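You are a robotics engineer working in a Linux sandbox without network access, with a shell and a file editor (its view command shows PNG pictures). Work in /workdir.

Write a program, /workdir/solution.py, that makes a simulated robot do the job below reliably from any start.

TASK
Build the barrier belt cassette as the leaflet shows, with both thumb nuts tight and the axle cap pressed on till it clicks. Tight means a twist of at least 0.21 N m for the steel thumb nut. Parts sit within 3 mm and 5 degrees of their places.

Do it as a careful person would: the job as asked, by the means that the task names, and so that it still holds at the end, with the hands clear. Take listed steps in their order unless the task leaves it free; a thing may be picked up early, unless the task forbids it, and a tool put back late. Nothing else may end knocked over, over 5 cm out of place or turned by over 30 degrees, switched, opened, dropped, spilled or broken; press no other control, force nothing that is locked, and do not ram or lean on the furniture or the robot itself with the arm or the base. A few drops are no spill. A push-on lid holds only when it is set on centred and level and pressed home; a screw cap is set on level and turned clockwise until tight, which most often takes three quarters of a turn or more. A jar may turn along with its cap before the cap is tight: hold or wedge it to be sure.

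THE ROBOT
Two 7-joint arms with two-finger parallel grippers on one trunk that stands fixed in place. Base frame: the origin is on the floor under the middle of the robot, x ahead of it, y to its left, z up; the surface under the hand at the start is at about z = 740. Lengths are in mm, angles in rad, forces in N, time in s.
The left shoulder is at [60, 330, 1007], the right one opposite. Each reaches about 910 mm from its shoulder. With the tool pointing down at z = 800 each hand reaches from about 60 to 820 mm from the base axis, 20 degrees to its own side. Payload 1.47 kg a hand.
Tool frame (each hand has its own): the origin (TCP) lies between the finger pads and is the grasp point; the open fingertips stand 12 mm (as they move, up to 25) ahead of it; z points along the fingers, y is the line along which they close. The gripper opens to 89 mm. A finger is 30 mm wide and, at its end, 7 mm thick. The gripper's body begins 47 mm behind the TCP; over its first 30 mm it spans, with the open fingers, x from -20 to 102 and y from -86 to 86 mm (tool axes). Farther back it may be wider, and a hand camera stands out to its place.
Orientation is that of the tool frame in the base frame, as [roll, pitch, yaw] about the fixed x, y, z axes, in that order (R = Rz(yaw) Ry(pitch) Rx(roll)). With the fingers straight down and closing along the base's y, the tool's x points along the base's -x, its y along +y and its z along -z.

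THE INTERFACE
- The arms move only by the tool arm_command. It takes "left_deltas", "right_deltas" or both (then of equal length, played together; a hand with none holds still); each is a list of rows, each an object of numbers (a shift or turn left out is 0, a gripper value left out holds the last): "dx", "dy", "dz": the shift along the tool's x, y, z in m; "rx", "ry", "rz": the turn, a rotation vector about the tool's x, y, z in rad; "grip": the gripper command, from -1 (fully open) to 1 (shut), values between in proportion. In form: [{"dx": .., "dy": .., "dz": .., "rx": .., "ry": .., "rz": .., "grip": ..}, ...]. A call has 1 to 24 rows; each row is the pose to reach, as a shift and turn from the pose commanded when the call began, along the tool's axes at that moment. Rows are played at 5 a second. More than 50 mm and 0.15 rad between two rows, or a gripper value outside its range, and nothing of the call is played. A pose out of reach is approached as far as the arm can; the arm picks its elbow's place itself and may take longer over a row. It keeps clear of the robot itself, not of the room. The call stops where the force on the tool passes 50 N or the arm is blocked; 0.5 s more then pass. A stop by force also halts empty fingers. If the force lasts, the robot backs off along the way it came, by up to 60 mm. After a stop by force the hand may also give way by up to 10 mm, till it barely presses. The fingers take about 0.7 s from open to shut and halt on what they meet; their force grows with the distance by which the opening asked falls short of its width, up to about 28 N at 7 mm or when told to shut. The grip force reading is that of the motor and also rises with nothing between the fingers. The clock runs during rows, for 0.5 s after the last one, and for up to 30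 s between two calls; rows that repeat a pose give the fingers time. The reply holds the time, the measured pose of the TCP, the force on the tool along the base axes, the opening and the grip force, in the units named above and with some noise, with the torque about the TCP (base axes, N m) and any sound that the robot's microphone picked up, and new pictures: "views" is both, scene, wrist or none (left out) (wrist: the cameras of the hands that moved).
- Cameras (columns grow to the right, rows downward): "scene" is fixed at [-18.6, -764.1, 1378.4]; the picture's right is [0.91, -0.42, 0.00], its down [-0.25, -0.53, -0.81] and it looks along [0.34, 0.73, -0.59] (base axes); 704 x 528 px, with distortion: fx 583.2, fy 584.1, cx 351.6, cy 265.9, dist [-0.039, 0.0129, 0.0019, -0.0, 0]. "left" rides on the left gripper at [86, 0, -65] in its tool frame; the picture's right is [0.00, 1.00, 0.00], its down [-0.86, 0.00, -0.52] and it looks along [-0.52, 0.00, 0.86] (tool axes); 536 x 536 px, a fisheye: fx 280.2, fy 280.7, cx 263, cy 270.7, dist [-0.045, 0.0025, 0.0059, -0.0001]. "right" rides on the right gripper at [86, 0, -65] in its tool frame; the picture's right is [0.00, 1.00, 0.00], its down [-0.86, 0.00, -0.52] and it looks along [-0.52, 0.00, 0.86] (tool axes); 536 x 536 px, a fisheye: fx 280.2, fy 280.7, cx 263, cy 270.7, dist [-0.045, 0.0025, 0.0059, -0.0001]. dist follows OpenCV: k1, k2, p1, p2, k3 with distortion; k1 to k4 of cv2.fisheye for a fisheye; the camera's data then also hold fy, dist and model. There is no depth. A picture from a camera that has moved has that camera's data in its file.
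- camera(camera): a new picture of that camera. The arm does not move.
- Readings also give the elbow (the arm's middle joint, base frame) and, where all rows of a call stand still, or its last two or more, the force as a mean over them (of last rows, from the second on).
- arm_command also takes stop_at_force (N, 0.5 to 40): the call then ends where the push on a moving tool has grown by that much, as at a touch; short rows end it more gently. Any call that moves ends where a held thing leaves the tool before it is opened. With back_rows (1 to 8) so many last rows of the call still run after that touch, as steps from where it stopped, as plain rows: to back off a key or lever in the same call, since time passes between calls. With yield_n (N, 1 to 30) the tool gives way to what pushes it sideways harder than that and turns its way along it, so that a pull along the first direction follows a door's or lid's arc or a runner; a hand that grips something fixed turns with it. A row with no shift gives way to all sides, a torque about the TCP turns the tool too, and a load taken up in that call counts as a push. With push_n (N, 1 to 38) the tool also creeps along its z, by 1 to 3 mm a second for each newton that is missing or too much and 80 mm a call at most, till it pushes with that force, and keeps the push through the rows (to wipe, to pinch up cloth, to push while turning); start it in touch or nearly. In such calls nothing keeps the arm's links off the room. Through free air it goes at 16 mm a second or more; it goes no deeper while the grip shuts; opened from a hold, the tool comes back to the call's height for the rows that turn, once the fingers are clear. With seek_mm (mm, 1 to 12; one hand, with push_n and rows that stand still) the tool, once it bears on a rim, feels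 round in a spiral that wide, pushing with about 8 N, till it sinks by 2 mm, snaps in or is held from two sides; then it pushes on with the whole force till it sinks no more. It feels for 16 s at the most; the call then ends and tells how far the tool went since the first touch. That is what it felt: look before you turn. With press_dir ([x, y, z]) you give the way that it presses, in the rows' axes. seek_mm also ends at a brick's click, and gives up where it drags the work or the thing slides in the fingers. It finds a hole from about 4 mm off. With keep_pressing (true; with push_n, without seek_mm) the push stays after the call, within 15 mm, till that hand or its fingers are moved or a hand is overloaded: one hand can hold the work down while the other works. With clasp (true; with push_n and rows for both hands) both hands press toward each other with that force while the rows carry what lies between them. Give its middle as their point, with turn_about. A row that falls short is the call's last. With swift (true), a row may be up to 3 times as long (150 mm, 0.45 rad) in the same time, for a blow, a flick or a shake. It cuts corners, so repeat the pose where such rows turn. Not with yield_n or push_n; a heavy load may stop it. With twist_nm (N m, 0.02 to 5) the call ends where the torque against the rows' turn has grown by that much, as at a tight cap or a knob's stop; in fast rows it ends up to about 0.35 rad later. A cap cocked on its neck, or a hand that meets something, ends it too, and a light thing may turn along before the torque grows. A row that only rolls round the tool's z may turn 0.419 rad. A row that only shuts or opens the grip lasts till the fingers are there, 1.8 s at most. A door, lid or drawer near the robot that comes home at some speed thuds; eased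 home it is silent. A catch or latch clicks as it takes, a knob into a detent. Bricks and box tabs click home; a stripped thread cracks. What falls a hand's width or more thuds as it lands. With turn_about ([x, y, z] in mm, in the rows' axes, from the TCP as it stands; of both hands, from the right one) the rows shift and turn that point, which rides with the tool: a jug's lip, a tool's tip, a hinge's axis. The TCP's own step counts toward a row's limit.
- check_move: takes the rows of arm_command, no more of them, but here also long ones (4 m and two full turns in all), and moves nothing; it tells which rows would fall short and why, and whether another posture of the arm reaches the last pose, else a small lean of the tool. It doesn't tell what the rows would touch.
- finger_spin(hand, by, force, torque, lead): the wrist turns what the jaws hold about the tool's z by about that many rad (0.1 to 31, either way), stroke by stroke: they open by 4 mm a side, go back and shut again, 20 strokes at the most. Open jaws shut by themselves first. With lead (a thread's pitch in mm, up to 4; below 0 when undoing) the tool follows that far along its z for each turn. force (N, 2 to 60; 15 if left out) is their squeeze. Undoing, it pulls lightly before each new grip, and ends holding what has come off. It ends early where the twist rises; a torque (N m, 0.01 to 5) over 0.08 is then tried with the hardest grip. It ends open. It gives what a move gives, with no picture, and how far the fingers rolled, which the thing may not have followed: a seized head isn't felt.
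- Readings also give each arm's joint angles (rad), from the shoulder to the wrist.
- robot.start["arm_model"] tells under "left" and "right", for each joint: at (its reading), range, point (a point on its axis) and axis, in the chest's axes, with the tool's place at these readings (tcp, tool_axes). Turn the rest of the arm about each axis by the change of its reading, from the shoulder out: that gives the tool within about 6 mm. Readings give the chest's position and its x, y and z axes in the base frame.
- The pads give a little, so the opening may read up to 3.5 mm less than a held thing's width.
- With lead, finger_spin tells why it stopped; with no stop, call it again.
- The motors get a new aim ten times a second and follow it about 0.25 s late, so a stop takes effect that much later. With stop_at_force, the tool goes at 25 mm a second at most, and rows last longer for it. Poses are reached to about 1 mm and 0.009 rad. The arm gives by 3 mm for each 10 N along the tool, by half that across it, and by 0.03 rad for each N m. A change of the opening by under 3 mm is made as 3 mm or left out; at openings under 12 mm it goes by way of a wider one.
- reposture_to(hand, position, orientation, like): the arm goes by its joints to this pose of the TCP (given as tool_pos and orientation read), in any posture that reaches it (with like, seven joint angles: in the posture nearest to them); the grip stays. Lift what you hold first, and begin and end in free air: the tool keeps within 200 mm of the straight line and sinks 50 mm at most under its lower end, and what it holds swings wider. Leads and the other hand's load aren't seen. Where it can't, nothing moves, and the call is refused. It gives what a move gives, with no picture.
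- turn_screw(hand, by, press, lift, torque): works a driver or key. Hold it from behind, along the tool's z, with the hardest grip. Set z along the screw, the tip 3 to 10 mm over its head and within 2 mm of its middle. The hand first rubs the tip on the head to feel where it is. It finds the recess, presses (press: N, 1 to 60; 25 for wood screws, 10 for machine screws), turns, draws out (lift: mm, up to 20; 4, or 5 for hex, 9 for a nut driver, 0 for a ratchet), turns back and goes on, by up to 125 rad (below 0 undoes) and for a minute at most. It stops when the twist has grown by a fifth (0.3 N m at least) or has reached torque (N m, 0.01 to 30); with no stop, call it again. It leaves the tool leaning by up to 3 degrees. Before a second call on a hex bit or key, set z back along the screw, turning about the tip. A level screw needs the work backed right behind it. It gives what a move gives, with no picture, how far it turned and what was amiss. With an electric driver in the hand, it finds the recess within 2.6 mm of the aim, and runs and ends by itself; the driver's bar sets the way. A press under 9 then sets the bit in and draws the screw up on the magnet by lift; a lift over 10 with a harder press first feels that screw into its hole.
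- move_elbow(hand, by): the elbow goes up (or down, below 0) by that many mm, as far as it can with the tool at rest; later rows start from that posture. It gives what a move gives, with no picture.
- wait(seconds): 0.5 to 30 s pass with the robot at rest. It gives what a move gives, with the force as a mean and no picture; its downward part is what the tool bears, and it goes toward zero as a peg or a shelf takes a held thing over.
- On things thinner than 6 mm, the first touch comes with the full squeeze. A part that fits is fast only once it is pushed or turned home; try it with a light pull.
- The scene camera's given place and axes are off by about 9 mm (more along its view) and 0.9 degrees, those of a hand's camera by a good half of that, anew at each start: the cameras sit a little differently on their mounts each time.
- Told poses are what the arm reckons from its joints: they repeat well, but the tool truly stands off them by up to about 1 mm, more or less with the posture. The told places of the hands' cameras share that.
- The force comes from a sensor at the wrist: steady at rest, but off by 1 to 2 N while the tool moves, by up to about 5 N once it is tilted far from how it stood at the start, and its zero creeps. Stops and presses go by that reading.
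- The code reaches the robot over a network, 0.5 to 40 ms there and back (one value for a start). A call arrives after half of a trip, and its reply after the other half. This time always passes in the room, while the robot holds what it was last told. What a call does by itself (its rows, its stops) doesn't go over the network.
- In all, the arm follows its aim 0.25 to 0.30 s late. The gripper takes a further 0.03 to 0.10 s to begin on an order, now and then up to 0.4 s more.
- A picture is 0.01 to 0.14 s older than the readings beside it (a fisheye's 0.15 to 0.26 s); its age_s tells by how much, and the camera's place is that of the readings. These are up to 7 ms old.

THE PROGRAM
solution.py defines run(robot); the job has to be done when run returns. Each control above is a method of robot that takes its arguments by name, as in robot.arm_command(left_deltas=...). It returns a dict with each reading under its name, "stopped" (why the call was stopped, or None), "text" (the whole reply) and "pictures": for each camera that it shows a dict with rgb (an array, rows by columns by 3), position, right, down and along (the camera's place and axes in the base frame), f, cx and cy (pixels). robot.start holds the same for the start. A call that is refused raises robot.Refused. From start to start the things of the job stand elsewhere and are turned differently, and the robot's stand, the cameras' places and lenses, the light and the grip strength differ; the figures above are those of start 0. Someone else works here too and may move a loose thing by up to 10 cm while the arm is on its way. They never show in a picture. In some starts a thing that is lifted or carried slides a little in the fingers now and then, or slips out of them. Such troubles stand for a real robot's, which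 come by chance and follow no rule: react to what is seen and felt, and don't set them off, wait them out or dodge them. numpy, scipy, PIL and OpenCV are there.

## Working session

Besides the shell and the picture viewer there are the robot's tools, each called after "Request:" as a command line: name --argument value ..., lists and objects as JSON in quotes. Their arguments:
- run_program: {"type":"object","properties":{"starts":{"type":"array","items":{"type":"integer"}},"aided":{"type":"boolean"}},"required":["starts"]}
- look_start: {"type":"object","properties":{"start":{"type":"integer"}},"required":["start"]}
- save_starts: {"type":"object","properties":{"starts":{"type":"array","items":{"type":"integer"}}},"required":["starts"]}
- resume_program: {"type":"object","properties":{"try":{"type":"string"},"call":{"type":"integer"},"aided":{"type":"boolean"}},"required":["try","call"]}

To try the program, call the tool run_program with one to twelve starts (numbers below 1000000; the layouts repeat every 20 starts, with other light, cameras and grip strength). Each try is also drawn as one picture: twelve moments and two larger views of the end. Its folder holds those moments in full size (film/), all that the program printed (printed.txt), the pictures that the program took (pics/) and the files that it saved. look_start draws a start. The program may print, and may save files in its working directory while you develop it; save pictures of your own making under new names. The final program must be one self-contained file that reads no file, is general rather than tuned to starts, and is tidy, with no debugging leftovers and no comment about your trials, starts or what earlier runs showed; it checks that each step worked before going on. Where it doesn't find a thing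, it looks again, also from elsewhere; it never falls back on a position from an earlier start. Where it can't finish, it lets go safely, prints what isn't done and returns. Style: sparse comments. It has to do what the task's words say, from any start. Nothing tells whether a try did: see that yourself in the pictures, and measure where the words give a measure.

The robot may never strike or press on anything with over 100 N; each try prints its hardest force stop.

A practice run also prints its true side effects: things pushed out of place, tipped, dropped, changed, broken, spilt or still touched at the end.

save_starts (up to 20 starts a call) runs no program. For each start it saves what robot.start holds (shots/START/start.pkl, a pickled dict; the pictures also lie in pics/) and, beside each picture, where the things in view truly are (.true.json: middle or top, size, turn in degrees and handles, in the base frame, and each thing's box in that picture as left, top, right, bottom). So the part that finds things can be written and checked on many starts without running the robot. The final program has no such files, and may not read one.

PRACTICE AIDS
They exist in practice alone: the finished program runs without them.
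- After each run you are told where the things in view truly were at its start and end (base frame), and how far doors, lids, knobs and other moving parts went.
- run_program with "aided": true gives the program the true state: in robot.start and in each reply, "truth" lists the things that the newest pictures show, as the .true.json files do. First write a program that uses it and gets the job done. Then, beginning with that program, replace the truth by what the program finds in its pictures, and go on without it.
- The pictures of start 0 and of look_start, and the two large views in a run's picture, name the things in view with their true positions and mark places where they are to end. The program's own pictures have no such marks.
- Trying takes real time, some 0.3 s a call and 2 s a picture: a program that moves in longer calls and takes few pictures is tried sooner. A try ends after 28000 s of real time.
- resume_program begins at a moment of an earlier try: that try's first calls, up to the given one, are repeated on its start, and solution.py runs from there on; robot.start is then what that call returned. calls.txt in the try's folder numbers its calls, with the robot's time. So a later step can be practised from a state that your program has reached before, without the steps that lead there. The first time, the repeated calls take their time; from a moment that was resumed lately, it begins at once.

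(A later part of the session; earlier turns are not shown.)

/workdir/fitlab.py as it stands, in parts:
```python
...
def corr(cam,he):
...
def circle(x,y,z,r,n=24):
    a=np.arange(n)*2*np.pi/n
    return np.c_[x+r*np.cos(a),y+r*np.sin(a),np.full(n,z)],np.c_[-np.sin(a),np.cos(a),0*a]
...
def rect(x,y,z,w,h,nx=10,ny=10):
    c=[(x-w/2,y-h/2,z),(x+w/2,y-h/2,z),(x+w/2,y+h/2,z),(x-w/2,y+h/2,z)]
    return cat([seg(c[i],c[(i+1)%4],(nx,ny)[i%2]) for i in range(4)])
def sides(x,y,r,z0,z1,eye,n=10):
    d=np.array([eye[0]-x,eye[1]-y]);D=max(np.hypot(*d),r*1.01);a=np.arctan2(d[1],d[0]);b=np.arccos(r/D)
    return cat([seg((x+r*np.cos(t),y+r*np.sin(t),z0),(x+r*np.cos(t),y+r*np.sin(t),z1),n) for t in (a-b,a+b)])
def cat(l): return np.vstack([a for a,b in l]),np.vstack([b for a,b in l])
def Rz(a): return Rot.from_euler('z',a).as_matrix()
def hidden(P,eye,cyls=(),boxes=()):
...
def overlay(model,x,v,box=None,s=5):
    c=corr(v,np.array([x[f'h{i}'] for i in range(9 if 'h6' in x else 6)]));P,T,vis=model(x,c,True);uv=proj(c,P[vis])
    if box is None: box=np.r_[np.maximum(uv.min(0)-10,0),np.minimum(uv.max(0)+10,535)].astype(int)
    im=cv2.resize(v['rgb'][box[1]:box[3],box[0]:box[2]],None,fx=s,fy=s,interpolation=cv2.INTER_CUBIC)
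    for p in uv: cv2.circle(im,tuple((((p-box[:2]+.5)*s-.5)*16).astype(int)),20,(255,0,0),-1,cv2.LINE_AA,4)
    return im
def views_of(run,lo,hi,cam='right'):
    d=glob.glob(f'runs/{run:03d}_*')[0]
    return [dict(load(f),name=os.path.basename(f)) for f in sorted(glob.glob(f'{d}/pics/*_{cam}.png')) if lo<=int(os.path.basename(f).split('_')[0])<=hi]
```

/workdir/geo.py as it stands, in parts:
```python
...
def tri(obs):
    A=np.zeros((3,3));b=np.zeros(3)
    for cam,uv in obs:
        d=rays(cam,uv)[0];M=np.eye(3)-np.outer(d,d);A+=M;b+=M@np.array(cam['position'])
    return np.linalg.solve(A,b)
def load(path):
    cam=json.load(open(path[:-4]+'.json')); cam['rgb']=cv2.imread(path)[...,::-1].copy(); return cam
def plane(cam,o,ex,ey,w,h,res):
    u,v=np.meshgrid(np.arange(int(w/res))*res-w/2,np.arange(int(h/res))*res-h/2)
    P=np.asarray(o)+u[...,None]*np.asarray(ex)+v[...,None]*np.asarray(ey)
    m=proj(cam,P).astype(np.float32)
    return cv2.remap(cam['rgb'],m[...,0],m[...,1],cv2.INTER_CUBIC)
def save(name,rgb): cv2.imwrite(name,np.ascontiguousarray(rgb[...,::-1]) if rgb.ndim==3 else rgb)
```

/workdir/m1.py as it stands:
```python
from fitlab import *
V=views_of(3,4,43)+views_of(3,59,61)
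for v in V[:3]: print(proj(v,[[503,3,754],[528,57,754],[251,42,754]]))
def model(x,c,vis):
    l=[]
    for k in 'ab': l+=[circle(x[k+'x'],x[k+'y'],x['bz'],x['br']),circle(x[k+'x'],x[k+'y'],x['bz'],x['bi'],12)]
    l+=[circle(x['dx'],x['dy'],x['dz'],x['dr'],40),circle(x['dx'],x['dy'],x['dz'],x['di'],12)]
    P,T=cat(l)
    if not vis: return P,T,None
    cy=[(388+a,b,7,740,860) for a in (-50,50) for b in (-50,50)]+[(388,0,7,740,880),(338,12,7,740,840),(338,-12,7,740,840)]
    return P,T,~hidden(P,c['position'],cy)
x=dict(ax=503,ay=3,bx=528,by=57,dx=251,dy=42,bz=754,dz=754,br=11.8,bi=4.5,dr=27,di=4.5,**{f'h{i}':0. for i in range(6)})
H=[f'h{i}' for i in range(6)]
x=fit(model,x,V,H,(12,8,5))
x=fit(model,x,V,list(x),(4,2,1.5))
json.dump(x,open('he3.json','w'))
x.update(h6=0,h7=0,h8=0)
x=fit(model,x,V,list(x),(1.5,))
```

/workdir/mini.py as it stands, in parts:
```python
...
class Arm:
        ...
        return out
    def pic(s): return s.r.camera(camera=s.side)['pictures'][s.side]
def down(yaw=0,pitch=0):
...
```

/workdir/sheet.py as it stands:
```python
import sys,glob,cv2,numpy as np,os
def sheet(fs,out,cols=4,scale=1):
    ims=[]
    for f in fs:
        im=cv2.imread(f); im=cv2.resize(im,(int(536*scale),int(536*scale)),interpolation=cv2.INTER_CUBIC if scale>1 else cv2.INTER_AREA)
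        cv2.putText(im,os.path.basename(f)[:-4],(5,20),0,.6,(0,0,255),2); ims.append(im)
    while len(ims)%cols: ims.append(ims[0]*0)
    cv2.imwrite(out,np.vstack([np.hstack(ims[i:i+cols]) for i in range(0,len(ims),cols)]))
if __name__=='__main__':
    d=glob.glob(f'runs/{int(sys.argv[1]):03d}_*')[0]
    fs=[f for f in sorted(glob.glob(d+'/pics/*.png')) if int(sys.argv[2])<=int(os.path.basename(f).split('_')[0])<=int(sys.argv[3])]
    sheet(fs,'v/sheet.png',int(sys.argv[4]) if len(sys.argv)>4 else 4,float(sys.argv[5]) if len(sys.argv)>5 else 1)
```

```bash
cd /workdir; sed -i 's/^x=fit(model,x,V,list(x),(4,2,1.5))/x=fit(model,x,V,[k for k in x if k!="bz"],(4,2,1.5))/; s/^x=fit(model,x,V,list(x),(1.5,))/x=fit(model,x,V,[k for k in x if k!="bz"],(1.5,))/' m1.py; python3 m1.py | tail -5
cat > m2.py <<'EOF'
from fitlab import *
V=views_of(3,6,43)
he={k:v for k,v in json.load(open('he3.json')).items() if k[0]=='h'}
def model(x,c,vis):
    R=Rz(x['yaw']);o=np.array([x['x'],x['y'],740]);eye=R.T@(c['position']-o)
    l=[rect(0,0,x['t'],x['w'],x['w'],20,20)]
    rods=[(0,0,x['ah'],x['at'],x['ar'])]+[(s*x['c'],s*x['c'],x['ch'],x['ct'],x['cr']) for s in (-1,1)]+[(s*x['c'],-s*x['c'],x['sh'],x['st'],x['cr']) for s in (-1,1)]+[(s*x['px'],x['py'],x['ph'],x['pt'],x['pr']) for s in (-1,1)]
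    for a,b,h,t,r in rods: l+=[circle(a,b,h,t,12),sides(a,b,r,12,h-14,eye)]
    for s in (-1,1):
        l+=[rect(s*x['sx'],0,x['sz'],x['sw'],x['sl'],2,12),rect(s*x['sx'],0,x['sz'],x['siw'],x['sil'],1,12)]
        l+=[rect(s*x['kx'],0,x['kz'],x['kw'],x['kl'],4,6),rect(s*x['kx'],0,x['kz'],x['kiw'],x['kil'],4,6)]
    l+=[rect(0,x['sx'],x['sz'],x['sl'],x['sw'],12,2),rect(0,x['sx'],x['sz'],x['sil'],x['siw'],12,1)]
    P,T=cat(l);v=None
    if vis:
        bx=[((s*x['sx']-x['sw']/2,-x['sl']/2,0),(s*x['sx']+x['sw']/2,x['sl']/2,x['sz']-.05)) for s in (-1,1)]+[((-x['sl']/2,x['sx']-x['sw']/2,0),(x['sl']/2,x['sx']+x['sw']/2,x['sz']-.05))]
        v=~hidden(P,eye,[(a,b,r-.1,0,h-2) for a,b,h,t,r in rods],bx)
    return P@R.T+o,T@R.T,v
x=dict(he,x=388,y=0,yaw=np.radians(-89),t=8,w=120,ah=138,at=2.2,ar=4,c=50,ch=108,ct=2.2,cr=4,sh=119,st=3,px=12,py=-50,ph=93,pt=2.2,pr=4,sx=52,sz=22,sw=9,sl=80,siw=5,sil=75,kx=24,kz=10,kw=16,kl=24,kiw=13,kil=21)
if __name__=='__main__':
    c=[corr(v,np.array(list(he.values()))) for v in V]
    def t(u,w): 
        p=tri([(c[0],np.array(u)/5+[100,90]-.4),(c[1],np.array(w)/6+[130,180]-.42)]);return (Rz(x['yaw']).T@(p-[388,0,740])).round(1)
    print('stud',t([90,318],[113,752]),t([1255,1278],[1190,1383]),'rod',t([1372,260],[1342,648]),'pins',t([632,203],[622,527]),t([884,195],[873,525]),'axle',t([755,963],[760,1275]))
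    print('slot',t([548,872],[530,880]),t([1038,858],[1030,872]),t([1187,268],[1187,268]),t([1148,765],[1152,787]), 'plate',t([385,158],[325,157]),t([1178,140],[1210,145]))
    print('pocket',t([900,425],[900,460]),t([1010,427],[1008,465]),t([1003,580],[1002,612]),t([580,590],[557,618]))
EOF
python3 m2.py
```

```text
2 1931 med 0.229
1.5 1931 med 0.228
{'ax': 502.6, 'ay': 2.91, 'bx': 527.81, 'by': 56.77, 'dx': 252.01, 'dy': 41.59, 'dz': 753.43, 'br': 11.86, 'bi': 4.39, 'dr': 26.48, 'di': 4.57, 'h0': 4.23, 'h1': 3.34, 'h2': 6.56, 'h3': -0.0041, 'h4': -0.003, 'h5': 0.0021}
1.5 1931 med 0.225
{'ax': 502.64, 'ay': 2.91, 'bx': 527.82, 'by': 56.79, 'dx': 251.96, 'dy': 41.59, 'dz': 753.36, 'br': 11.86, 'bi': 4.39, 'dr': 26.49, 'di': 4.57, 'h0': 4.23, 'h1': 3.55, 'h2': 5.68, 'h3': -0.005, 'h4': -0.0019, 'h5': 0.0022, 'h6': 0.003, 'h7': 0.29, 'h8': 0.43}
stud [ 47.8 -48.6 126.1] [-49.1  49.7 124.5] rod [-49.2 -48.4 114.1] pins [ 10.2 -50.6  96.9] [-11.5 -50.6  97.2] axle [ -0.7  -0.3 138.8]
slot [40.3 57.3 24.9] [-39.3  55.2  26.7] [-60.4 -37.6   6.9] [-56.8  39.2  25.6] plate [ 58.3 -58.6  12.1] [-58.9 -57.9  12.9]
pocket [-17.8 -12.5  15.5] [-33.2 -12.8  18.1] [-33.   11.1  18.6] [31.8 11.6 17.8]
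```

```bash
cd /workdir; cat > m2b.py <<'EOF'
from m2 import *
x.update(t=12,c=49,sh=125,ch=113,px=11,py=-50.5,ph=97,sz=26,sx=52,kx=25,kz=15,kw=16,kl=24,kiw=13.5,kil=21.5)
G=[k for k in x if k[0]!='h']
x=fit(model,x,V,['x','y','yaw'],(3,2))
x=fit(model,x,V,G,(3,2,1.5,1,1))
json.dump(x,open('base3.json','w'))
save('v/c1.png',np.hstack([cv2.resize(overlay(model,x,V[i],s=5),(1000,1000)) for i in (0,4)]))
EOF
time python3 m2b.py
```

```text
3 8102 med 0.753
2 7935 med 0.645
{'x': 388.45, 'y': 0.03, 'yaw': -1.56}
3 8100 med 0.496
2 8004 med 0.445
1.5 7839 med 0.405
1 7317 med 0.362
1 7310 med 0.362
{'x': 388.58, 'y': -0.04, 'yaw': -1.56, 't': 10.78, 'w': 118.1, 'ah': 138.47, 'at': 2.18, 'ar': 4.01, 'c': 48.96, 'ch': 113.77, 'ct': 2.27, 'cr': 3.81, 'sh': 125.99, 'st': 2.96, 'px': 11.0, 'py': -50.91, 'ph': 96.24, 'pt': 2.18, 'pr': 3.88, 'sx': 52.3, 'sz': 23.67, 'sw': 8.33, 'sl': 80.19, 'siw': 4.87, 'sil': 74.3, 'kx': 25.05, 'kz': 14.39, 'kw': 15.21, 'kl': 23.17, 'kiw': 15.21, 'kil': 23.17}
real	0m40.802s
user	0m45.575s
sys	0m0.147s
```

View /workdir/v/c1.png

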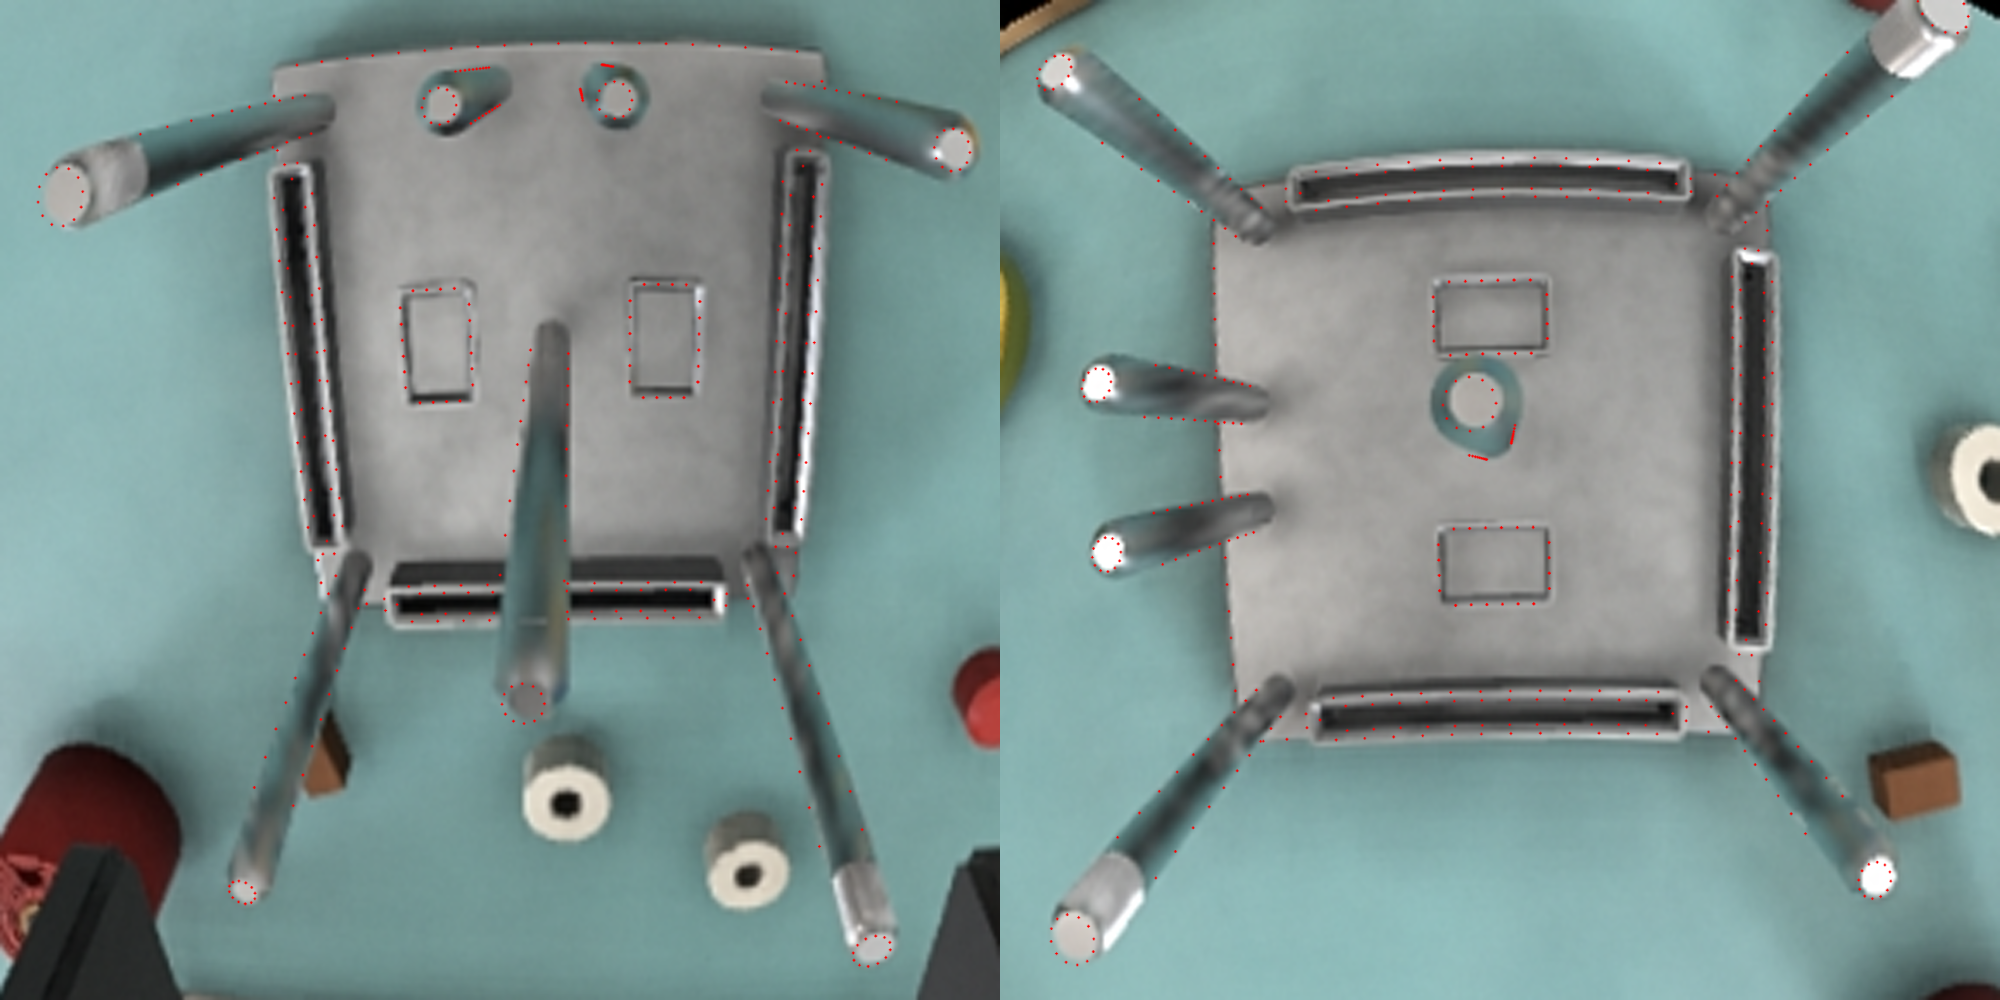

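```bash
cd /workdir; cat > top.py <<'EOF'
from geo import *
ims=[]
for s in range(20):
    st=pickle.load(open(f'shots/{s}/start.pkl','rb'));P=st['pictures']
    a=plane(P['left'],[500,0,740],[0,-1,0],[-1,0,0],1800,900,4)
    b=plane(P['right'],[500,0,740],[0,-1,0],[-1,0,0],1800,900,4)
    a[:,215:]=b[:,215:]
    for y in range(-800,900,200): cv2.line(a,(int((900-y)/4),215),(int((900-y)/4),225),(255,0,0),1)
    cv2.line(a,(75,0),(75,225),(255,0,0),1)
    cv2.putText(a,str(s),(5,20),0,.6,(255,0,0),2)
    ims.append(a)
save('v/c1.png',np.vstack([np.hstack(ims[i:i+4]) for i in range(0,20,4)]))
EOF
python3 top.py
```

```text
(no output)
```

View /workdir/v/c1.png

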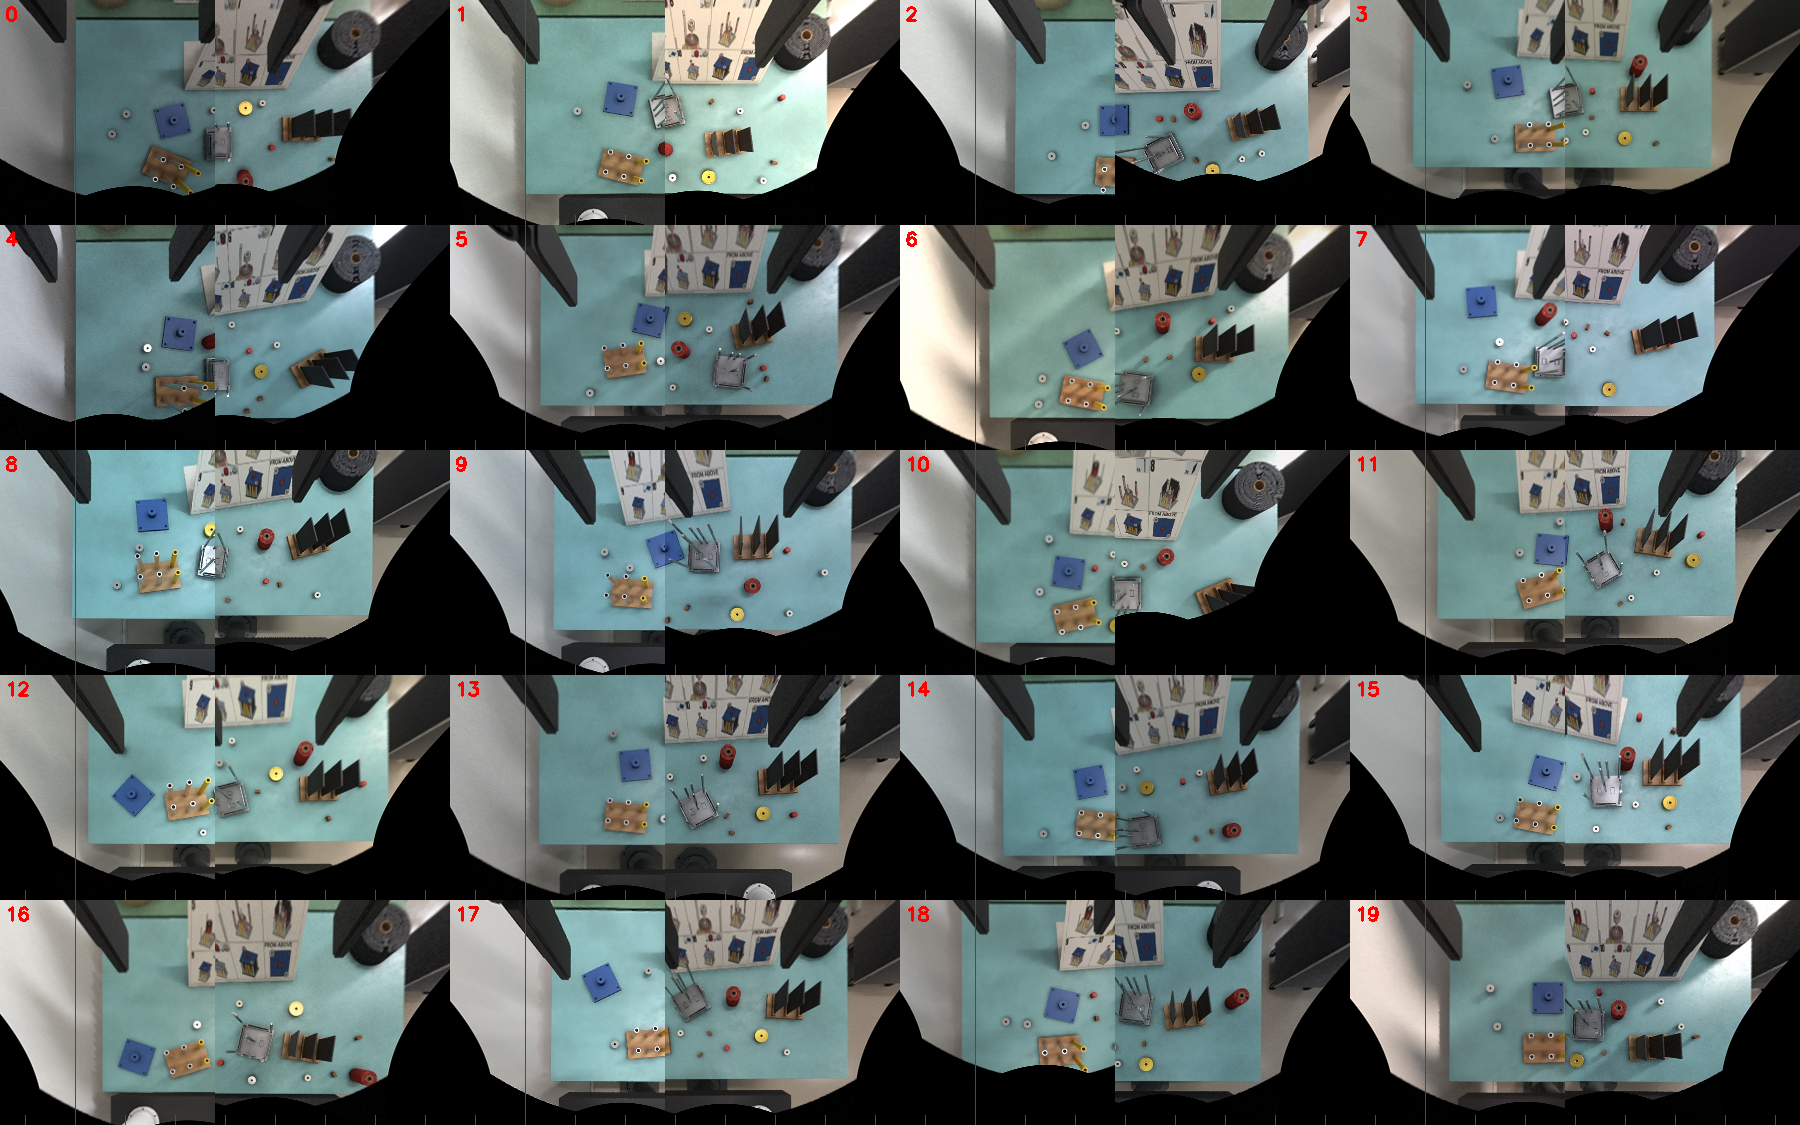

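View /workdir/runs/003_start10/film.png

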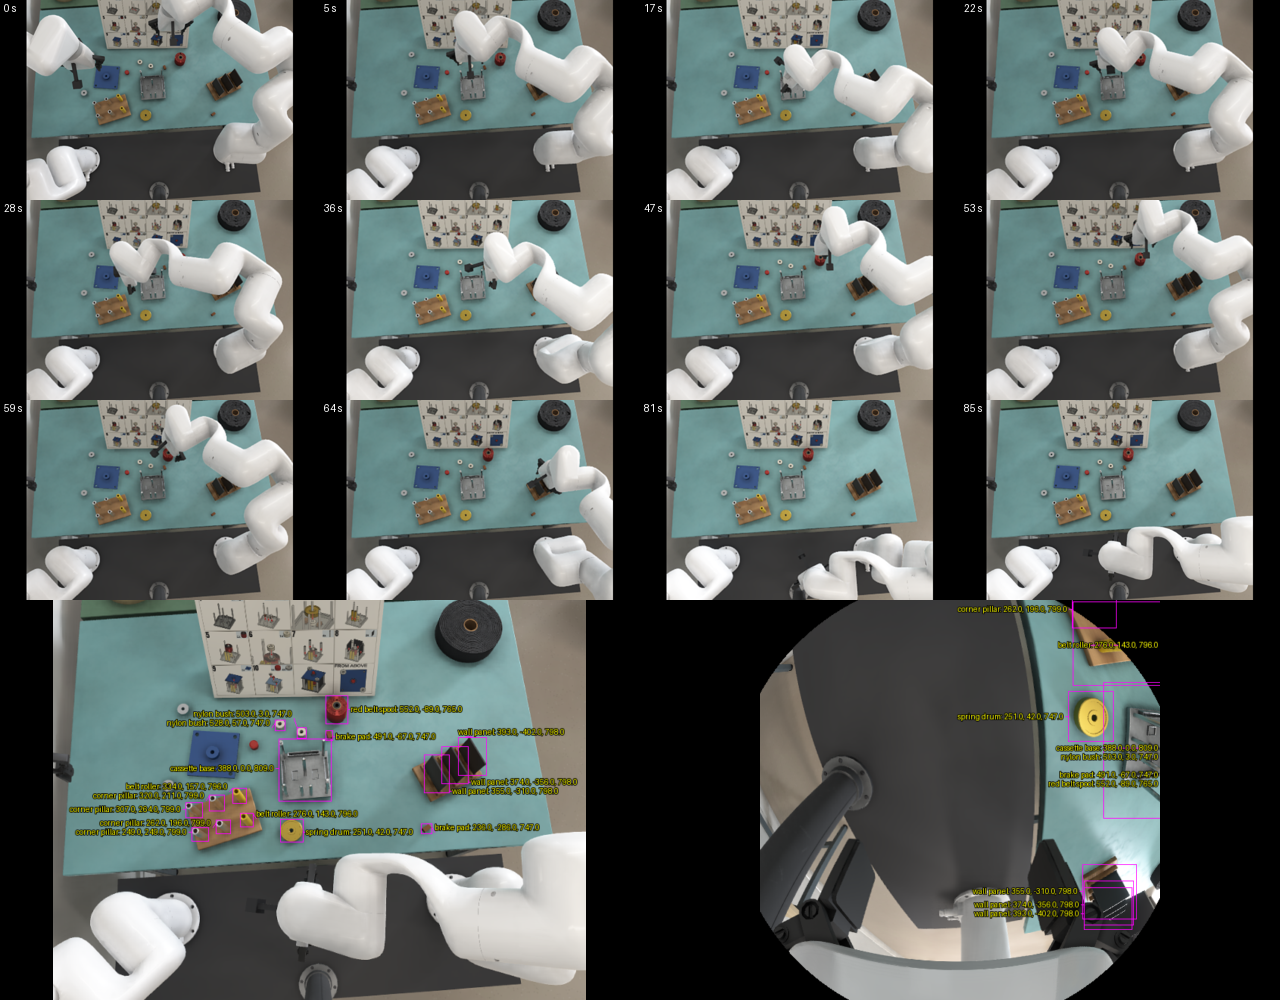

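```bash
cd /workdir; cat > mini.py <<'EOF'
import numpy as np, cv2, json, pickle
from scipy.spatial.transform import Rotation as Rot
def rv(v): return Rot.from_rotvec(v).as_matrix()
def down(yaw=0,pitch=0):
    return (Rot.from_euler('z',yaw,degrees=True)*Rot.from_euler('y',-pitch,degrees=True)).as_matrix()@np.diag([-1.,1,-1])
class Arm:
    def __init__(s,robot,side,last):
        s.r=robot;s.side=side;st=robot.start;s.last=last
        m=st.get('arm_model',{}).get(side)
        if m:
            s.at=np.array(m['at']);s.lim=np.array(m['range']);c=np.array(st['chest position']);A=np.array(st['chest axes']).T
            s.pt=np.array(m['point'])@A.T+c;s.ax=np.array(m['axis'])@A.T;s.ax/=np.linalg.norm(s.ax,axis=1)[:,None]
            s.tcp=A@m['tcp']+c;s.R0=Rot.from_matrix(A@np.array(m['tool_axes']).T).as_matrix()
    @property
    def p(s): return np.array(s.last[s.side+'_tool_pos'],float)
    @property
    def R(s): return Rot.from_euler('xyz',s.last[s.side+'_orientation']).as_matrix()
    @property
    def q(s): return np.array(s.last[s.side+'_joint angles'])
    def fk(s,q):
        R=np.eye(3);t=np.zeros(3);P=[];A=[]
        for i in range(7):
            P.append(R@s.pt[i]+t);A.append(R@s.ax[i]);E=rv(s.ax[i]*(q[i]-s.at[i]))
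            t=t+R@(s.pt[i]-E@s.pt[i]);R=R@E
        return R@s.tcp+t,R@s.R0,np.array(P),np.array(A)
    def ik(s,p,R,q,q3=0):
        q=np.array(q,float)
        for it in range(200):
            c,C,P,A=s.fk(q);e=np.r_[(p-c)/300,Rot.from_matrix(R@C.T).as_rotvec(),.1*(q3-q[2])]
            J=np.vstack([np.cross(A,c-P).T/300,A.T,.1*np.eye(7)[2]])
            d=np.linalg.solve(J.T@J+1e-4*np.eye(7),J.T@e);q=np.clip(q+d/max(1,abs(d).max()/.3),*s.lim.T)
            if abs(d).max()<1e-4:break
        return q,np.linalg.norm(e[:6])*300
    def say(s,tag=''):
        o=s.last;k=s.side
        print(tag,o['time_s'],k,o[k+'_tool_pos'],o[k+'_orientation'],'gap',o[k+'_finger_gap'],'F',o[k+'_contact_force'],'q',o[k+'_joint angles'],'el',o[k+'_elbow'],o['stopped'])
    def call(s,name,**kw):
        o=getattr(s.r,name)(**kw);s.last.update(o);return o
    def repose(s,p,R,like):
        q,e=s.ik(p,R,like);print('ik',q.round(2),e.round(2))
        o=s.call('reposture_to',hand=s.side,position=[float(v) for v in p],orientation=Rot.from_matrix(R).as_euler('xyz').tolist(),like=q.tolist());s.say('rep');return o
    def go(s,p,R=None,grip=None,step=45,hold=2,**kw):
        p=np.array(p,float);R=s.R if R is None else R
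        p0,R0=s.p,s.R
        w=Rot.from_matrix(R0.T@R).as_rotvec()
        n=int(max(1,np.ceil(np.linalg.norm(p-p0)/step),np.ceil(np.linalg.norm(w)/0.14)))
        i=0
        while i<n:
            rows=[]
            for k in range(i+1,min(n,i+22)+1):
                pk=p0+(p-p0)*k/n;Rk=R0@rv(w*k/n)
                row=dict(zip(['dx','dy','dz','rx','ry','rz'],map(float,np.r_[s.R.T@(pk-s.p)/1000,Rot.from_matrix(s.R.T@Rk).as_rotvec()])))
                if grip is not None: row['grip']=grip
                rows.append(row)
            i=k
            if i==n: rows+= [rows[-1]]*hold
            out=s.call('arm_command',**{s.side+'_deltas':rows},**kw)
        s.say(f'err {(s.p-p).round(1)} {(Rot.from_matrix(s.R@R.T).as_rotvec()*1000).round()}')
        return out
    def pic(s): return s.call('camera',camera=s.side)['pictures'][s.side]
def arms(robot):
    last=dict(robot.start);return Arm(robot,'left',last),Arm(robot,'right',last)
def gap(g): return 1-2*g/88.8
EOF
cat mini.py > solution.py; cat >> solution.py <<'EOF'
def run(robot):
    L,R=arms(robot)
    o=L.repose(L.p,L.R,[.2,-.2,0,2,0,1.3,-2.9]);print(o['text'])
    R.repose(R.p,R.R,[.4,0,0,2,0,1.3,-2.6])
    C=np.array([400,170,1000.])
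    L.go(C,down(90),grip=gap(20))
    L.go(C,down(90))
    L.go(C,down(90))
    R.go([420,-200,1050],down(-90))
    Rt=down(-90,-75)
    # camera at y=-40 looking along +y
    R.repose(np.array([400,-30,1020.]),down(90,75),[.1,0,0,2,1.4,1.3,0])
    R.pic()
    R.go([400,20,1060]);R.pic()
    R.go([400,20,1120]);R.pic()
    R.go([400,-10,1100])
    for y in (90,135,180,225,270):
        L.go(C,down(y));R.pic()
        if y in (90,270):
            L.go(C,down(y),grip=-1,hold=6);R.pic();L.go(C,down(y),grip=gap(20),hold=6)
    L.go(C,down(180))
    R.go([400,-10,1020]);R.pic()
    L.go(C,down(270));R.pic()
    L.go(C,down(90));R.pic()
    for d in (.3,.3,.3,-.3,-.3,-.3,1,-1):
        L.go(L.p+[d,0,0])
    print(robot.check_move(left_deltas=[{'dx':.4},{'dx':.4,'rz':2.}])) 
EOF
```

```text
(no output)
```

Request:
run_program --starts '[10]'

```text
start 10: the program crashed; ended at 49 s after 36 calls; force stops 0; side effects: none; picture: runs/004_start10/film.png
truly, at the start (base frame, mm): cassette base middle [388.0, 0.0, 809.0], turned -89.0 degrees; nylon bush middle [528.0, 57.0, 747.0], turned -3.0 degrees; nylon bush middle [503.0, 3.0, 747.0], turned -75.0 degrees; spring drum middle [251.0, 42.0, 747.0], turned 102.0 degrees; red belt spool middle [523.0, -148.0, 765.0], turned -79.0 degrees; brake pad middle [491.0, -67.0, 747.0], turned -74.0 degrees; brake pad middle [236.0, -286.0, 747.0], turned 31.0 degrees; corner pillar middle [249.0, 249.0, 799.0], turned -76.0 degrees; corner pillar middle [262.0, 196.0, 799.0], turned -76.0 degrees; corner pillar middle [307.0, 264.0, 799.0], turned -76.0 degrees; corner pillar middle [320.0, 211.0, 799.0], turned -76.0 degrees; belt roller middle [276.0, 143.0, 796.0], turned -76.0 degrees; belt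 roller middle [334.0, 157.0, 796.0], turned -76.0 degrees; wall panel middle [355.0, -310.0, 798.0], turned 23.0 degrees; wall panel middle [374.0, -356.0, 798.0], turned 23.0 degrees; wall panel middle [393.0, -402.0, 798.0], turned 23.0 degrees
truly, at the end (base frame, mm): cassette base middle [388.0, 0.0, 809.0], turned -89.0 degrees; nylon bush middle [528.0, 57.0, 747.0], turned -3.0 degrees; nylon bush middle [503.0, 3.0, 747.0], turned -75.0 degrees; spring drum middle [251.0, 42.0, 747.0], turned 102.0 degrees; red belt spool middle [523.0, -148.0, 765.0], turned -79.0 degrees; brake pad middle [491.0, -67.0, 747.0], turned -74.0 degrees; brake pad middle [236.0, -286.0, 747.0], turned 31.0 degrees; corner pillar middle [249.0, 249.0, 799.0], turned -76.0 degrees; corner pillar middle [262.0, 196.0, 799.0], turned -76.0 degrees; corner pillar middle [307.0, 264.0, 799.0], turned -76.0 degrees; corner pillar middle [320.0, 211.0, 799.0], turned -76.0 degrees; belt roller middle [276.0, 143.0, 796.0], turned -76.0 degrees; belt roller middle [334.0, 157.0, 796.0], turned -76.0 degrees; wall panel middle [355.0, -310.0, 798.0], turned 23.0 degrees; wall panel middle [374.0, -356.0, 798.0], turned 23.0 degrees; wall panel middle [393.0, -402.0, 798.0], turned 23.0 degrees
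.4 F [-0.3, 0.0, 0.0] q [-0.045, -0.37, 0.424, 2.279, 0.161, 1.208, -0.489] el [0.0, 305.8, 1298.0] None
err [-1.3  0.6  0.2] [-4.  0. -2.] 28.3 left [398.7, 170.6, 1000.2] [3.138, 0.0, -0.002] gap 20.4 F [0.1, -0.1, -0.1] q [-0.161, -0.4, 0.522, 2.285, 0.213, 1.216, 0.248] el [-7.1, 292.9, 1295.0] None
err [ 0.9 -0.2 -0.8] [-3. -3.  7.] 30.5 left [400.9, 169.8, 999.2] [3.138, 0.0, 0.792] gap 20.4 F [0.0, 0.2, -0.1] q [-0.326, -0.438, 0.66, 2.278, 0.281, 1.227, 0.983] el [-11.8, 272.1, 1290.0] None
err [ 0.2 -0.2  0.6] [ 2.  4. -4.] 32.6 left [400.2, 169.8, 1000.6] [-3.138, -0.002, 1.567] gap 20.4 F [0.0, 0.1, -0.1] q [-0.492, -0.499, 0.789, 2.264, 0.363, 1.269, 1.684] el [-17.0, 245.9, 1282.0] None
err [-0.8 -0.3 -0.3] [ 2. -2. -4.] 34.6 left [399.2, 169.7, 999.7] [3.14, -0.002, 1.567] gap 88.8 F [-0.1, 0.0, 0.1] q [-0.489, -0.508, 0.787, 2.274, 0.367, 1.262, 1.682] el [-20.0, 246.0, 1280.9] None
err [0.4 0.2 0.3] [ 1. -2.  4.] 36.5 left [400.4, 170.2, 1000.3] [3.14, -0.001, 1.575] gap 19.6 F [-0.1, 0.1, 0.0] q [-0.492, -0.504, 0.787, 2.269, 0.365, 1.262, 1.688] el [-19.0, 246.0, 1280.9] None
err [ 0.  -0.2 -0.4] [ 0. -2.  0.] 39.9 left [400.0, 169.8, 999.6] [3.142, -0.002, 0.0] gap 19.6 F [0.2, -0.1, 0.5] q [-0.157, -0.394, 0.52, 2.281, 0.206, 1.213, 0.258] el [-6.0, 293.1, 1295.1] None
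err [0.2 0.  0. ] [ 0. -1. -1.] 41.2 right [400.2, -10.0, 1020.0] [-3.134, 1.307, -1.566] gap 88.8 F [0.0, 0.2, -0.2] q [0.305, -0.206, 0.017, 2.515, 1.588, 1.159, 0.871] el [51.9, -332.0, 1304.9] None
err [-0.6  0.6  0.4] [-4.  4.  0.] 44.6 left [399.4, 170.6, 1000.4] [-3.138, 0.004, 1.571] gap 19.6 F [0.2, 0.4, 0.2] q [-0.489, -0.501, 0.782, 2.269, 0.367, 1.267, 1.684] el [-18.1, 247.1, 1282.1] None
Traceback (most recent call last):
  File "solution.py", line 87, in run
    L.go(C,down(90));R.pic()
    ~~~~^^^^^^^^^^^^
  File "solution.py", line 57, in go
    out=s.call('arm_command',**{s.side+'_deltas':rows},**kw)
  File "solution.py", line 38, in call
    o=getattr(s.r,name)(**kw);s.last.update(o);return o
Refused: row 1 steps farther than a row can; nothing moved
```

```bash
cd /workdir; cut -c1-260 runs/004_start10/printed.txt | head -40; python3 sheet.py 4 1 100 4
```

```text
ik [ 0.26 -0.45  0.    2.25 -0.    1.34 -2.88] 0.0
rep 1.7 left [395.9, 239.2, 1042.0] [3.138, -0.002, 3.135] gap 88.8 F [0.0, 0.1, 0.0] q [0.29, -0.447, -0.019, 2.253, -0.01, 1.337, -2.873] el [-15.1, 352.8, 1293.9] None
time_s: 1.7
left_tool_pos: [395.9, 239.2, 1042.0]
left_orientation: [3.138, -0.002, 3.135]
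left_contact_force: [0.0, 0.1, 0.0]
left_torque: [-0.01, -0.01, 0.0]
left_finger_gap: 88.8
left_grasp_force: 0.1
left_joint angles: [0.29, -0.447, -0.019, 2.253, -0.01, 1.337, -2.873]
left_elbow: [-15.1, 352.8, 1293.9]
right_tool_pos: [550.3, -88.0, 996.9]
right_orientation: [-3.141, 0.0, -3.141]
right_contact_force: [0.1, 0.1, -0.1]
right_torque: [-0.01, 0.0, 0.0]
right_finger_gap: 88.8
right_grasp_force: 0.0
right_joint angles: [-0.124, 0.298, 0.677, 1.648, -0.195, 1.264, -2.55]
right_elbow: [189.1, -312.9, 1275.1]
chest position: [-0.0, 0.0, 1007.0]
chest axes: [[1.0, 0.0, -0.0001], [0.0, 1.0, 0.0], [0.0001, 0.0, 1.0]]
ik [ 0.46  0.24  0.    1.65 -0.    1.25 -2.68] 0.0
rep 3.2 right [550.5, -88.1, 996.7] [3.141, -0.004, 3.14] gap 88.8 F [0.2, -0.1, -0.3] q [0.442, 0.246, 0.019, 1.646, -0.003, 1.253, -2.681] el [170.0, -276.9, 1278.0] None
err [ 0.7 -0.4  0.1] [-0.  6.  5.] 6.5 left [400.7, 169.6, 1000.1] [3.136, 0.0, -1.566] gap 19.6 F [-0.2, -0.2, -0.2] q [0.103, -0.346, 0.297, 2.276, 0.108, 1.206, -1.222] el [7.1, 319.9, 1300.1] None
err [-0.5  0.9  0.1] [-0. -4. -5.] 7.7 left [399.5, 170.9, 1000.1] [-3.138, 0.0, -1.576] gap 19.6 F [0.0, 0.1, 0.0] q [0.106, -0.358, 0.293, 2.288, 0.108, 1.197, -1.232] el [3.1, 321.0, 1299.1] None
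err [-0.1 -0.4  0.2] [ 0. -4.  5.] 8.8 left [399.9, 169.6, 1000.2] [-3.138, 0.0, -1.566] gap 19.6 F [-0.1, 0.2, 0.0] q [0.105, -0.356, 0.297, 2.285, 0.108, 1.197, -1.222] el [4.0, 320.1, 1299.1] None
err [-0.2  0.1 -0.3] [ 2. -2.  1.] 12.1 right [419.8, -199.9, 1049.7] [3.14, -0.002, 1.572] gap 88.8 F [-0.1, 0.2, 0.0] q [0.344, -0.33, 0.003, 2.136, 0.002, 1.332, -1.227] el [17.1, -345.0, 1300.9] None
ik [ 0.26 -0.22  0.    2.53  1.54  1.21  0.87] 0.0
rep 15.2 right [400.1, -29.9, 1020.1] [3.138, 1.308, -1.576] gap 88.8 F [-0.2, 0.1, -0.1] q [0.274, -0.227, -0.014, 2.534, 1.541, 1.199, 0.876] el [46.0, -335.1, 1304.1] None
err [-0.6  0.1  0.4] [-3. -3.  1.] 16.5 right [399.4, 20.1, 1060.4] [-3.135, 1.305, -1.565] gap 88.8 F [-0.1, 0.0, 0.0] q [0.337, -0.248, 0.075, 2.447, 1.604, 1.098, 0.991] el [38.9, -333.1, 1304.0] None
err [-0.3 -0.4 -0.5] [ 2.  0. -1.] 17.9 right [399.7, 19.6, 1119.5] [-3.135, 1.307, -1.566] gap 88.8 F [-0.2, -0.1, -0.1] q [0.33, -0.33, 0.073, 2.375, 1.525, 1.11, 1.162] el [16.1, -341.1, 1301.0] None
err [ 0.2 -0.3  0. ] [-0.  0. -0.] 19.0 right [400.2, -10.3, 1100.0] [-3.136, 1.307, -1.567] gap 88.8 F [-0.2, 0.1, -0.1] q [0.298, -0.344, 0.019, 2.435, 1.494, 1.171, 1.107] el [12.9, -343.2, 1300.9] None
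err [ 0.4  0.4 -0.1] [ 0.  6. -5.] 20.1 left [400.4, 170.4, 999.9] [3.136, 0.0, -1.576] gap 19.6 F [0.1, 0.0, -0.1] q [0.105, -0.347, 0.293, 2.278, 0.108, 1.206, -1.232] el [6.0, 320.1, 1300.1] None
err [-0.1 -0.4  0.2] [ 0. -4.  6.] 22.1 left [399.9, 169.6, 1000.2] [-3.138, 0.0, -1.565] gap 88.4 F [-0.2, 0.3, 0.0] q [0.106, -0.356, 0.297, 2.286, 0.108, 1.196, -1.222] el [4.1, 321.1, 1299.1] None
err [-0.3 -0.4  0.2] [ 0.  2. -2.] 24.1 left [399.7, 169.6, 1000.2] [3.14, 0.0, -1.573] gap 20.4 F [-0.1, 0.2, 0.0] q [0.106, -0.353, 0.295, 2.281, 0.108, 1.203, -1.227] el [4.9, 320.9, 1299.0] None
err [ 0.8  0.3 -0.2] [0. 3. 1.] 26.2 left [400.8, 170.3, 999.8] [3.14, 0.002, -0.784] gap 20.4 F [-0.3, 0.0, 0.0] q [-0.045, -0.37, 0.424, 2.279, 0.161, 1.208, -0.489] el [0.0, 305.8, 1298.0] None
err [-1.3  0.6  0.2] [-4.  0. -2.] 28.3 left [398.7, 170.6, 1000.2] [3.138, 0.0, -0.002] gap 20.4 F [0.1, -0.1, -0.1] q [-0.161, -0.4, 0.522, 2.285, 0.213, 1.216, 0.248] el [-7.1, 292.9, 1295.0] None
err [ 0.9 -0.2 -0.8] [-3. -3.  7.] 30.5 left [400.9, 169.8, 999.2] [3.138, 0.0, 0.792] gap 20.4 F [0.0, 0.2, -0.1] q [-0.326, -0.438, 0.66, 2.278, 0.281, 1.227, 0.983] el [-11.8, 272.1, 1290.0] None
err [ 0.2 -0.2  0.6] [ 2.  4. -4.] 32.6 left [400.2, 169.8, 1000.6] [-3.138, -0.002, 1.567] gap 20.4 F [0.0, 0.1, -0.1] q [-0.492, -0.499, 0.789, 2.264, 0.363, 1.269, 1.684] el [-17.0, 245.9, 1282.0] None
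err [-0.8 -0.3 -0.3] [ 2. -2. -4.] 34.6 left [399.2, 169.7, 999.7] [3.14, -0.002, 1.567] gap 88.8 F [-0.1, 0.0, 0.1] q [-0.489, -0.508, 0.787, 2.274, 0.367, 1.262, 1.682] el [-20.0, 246.0, 1280.9] None
```

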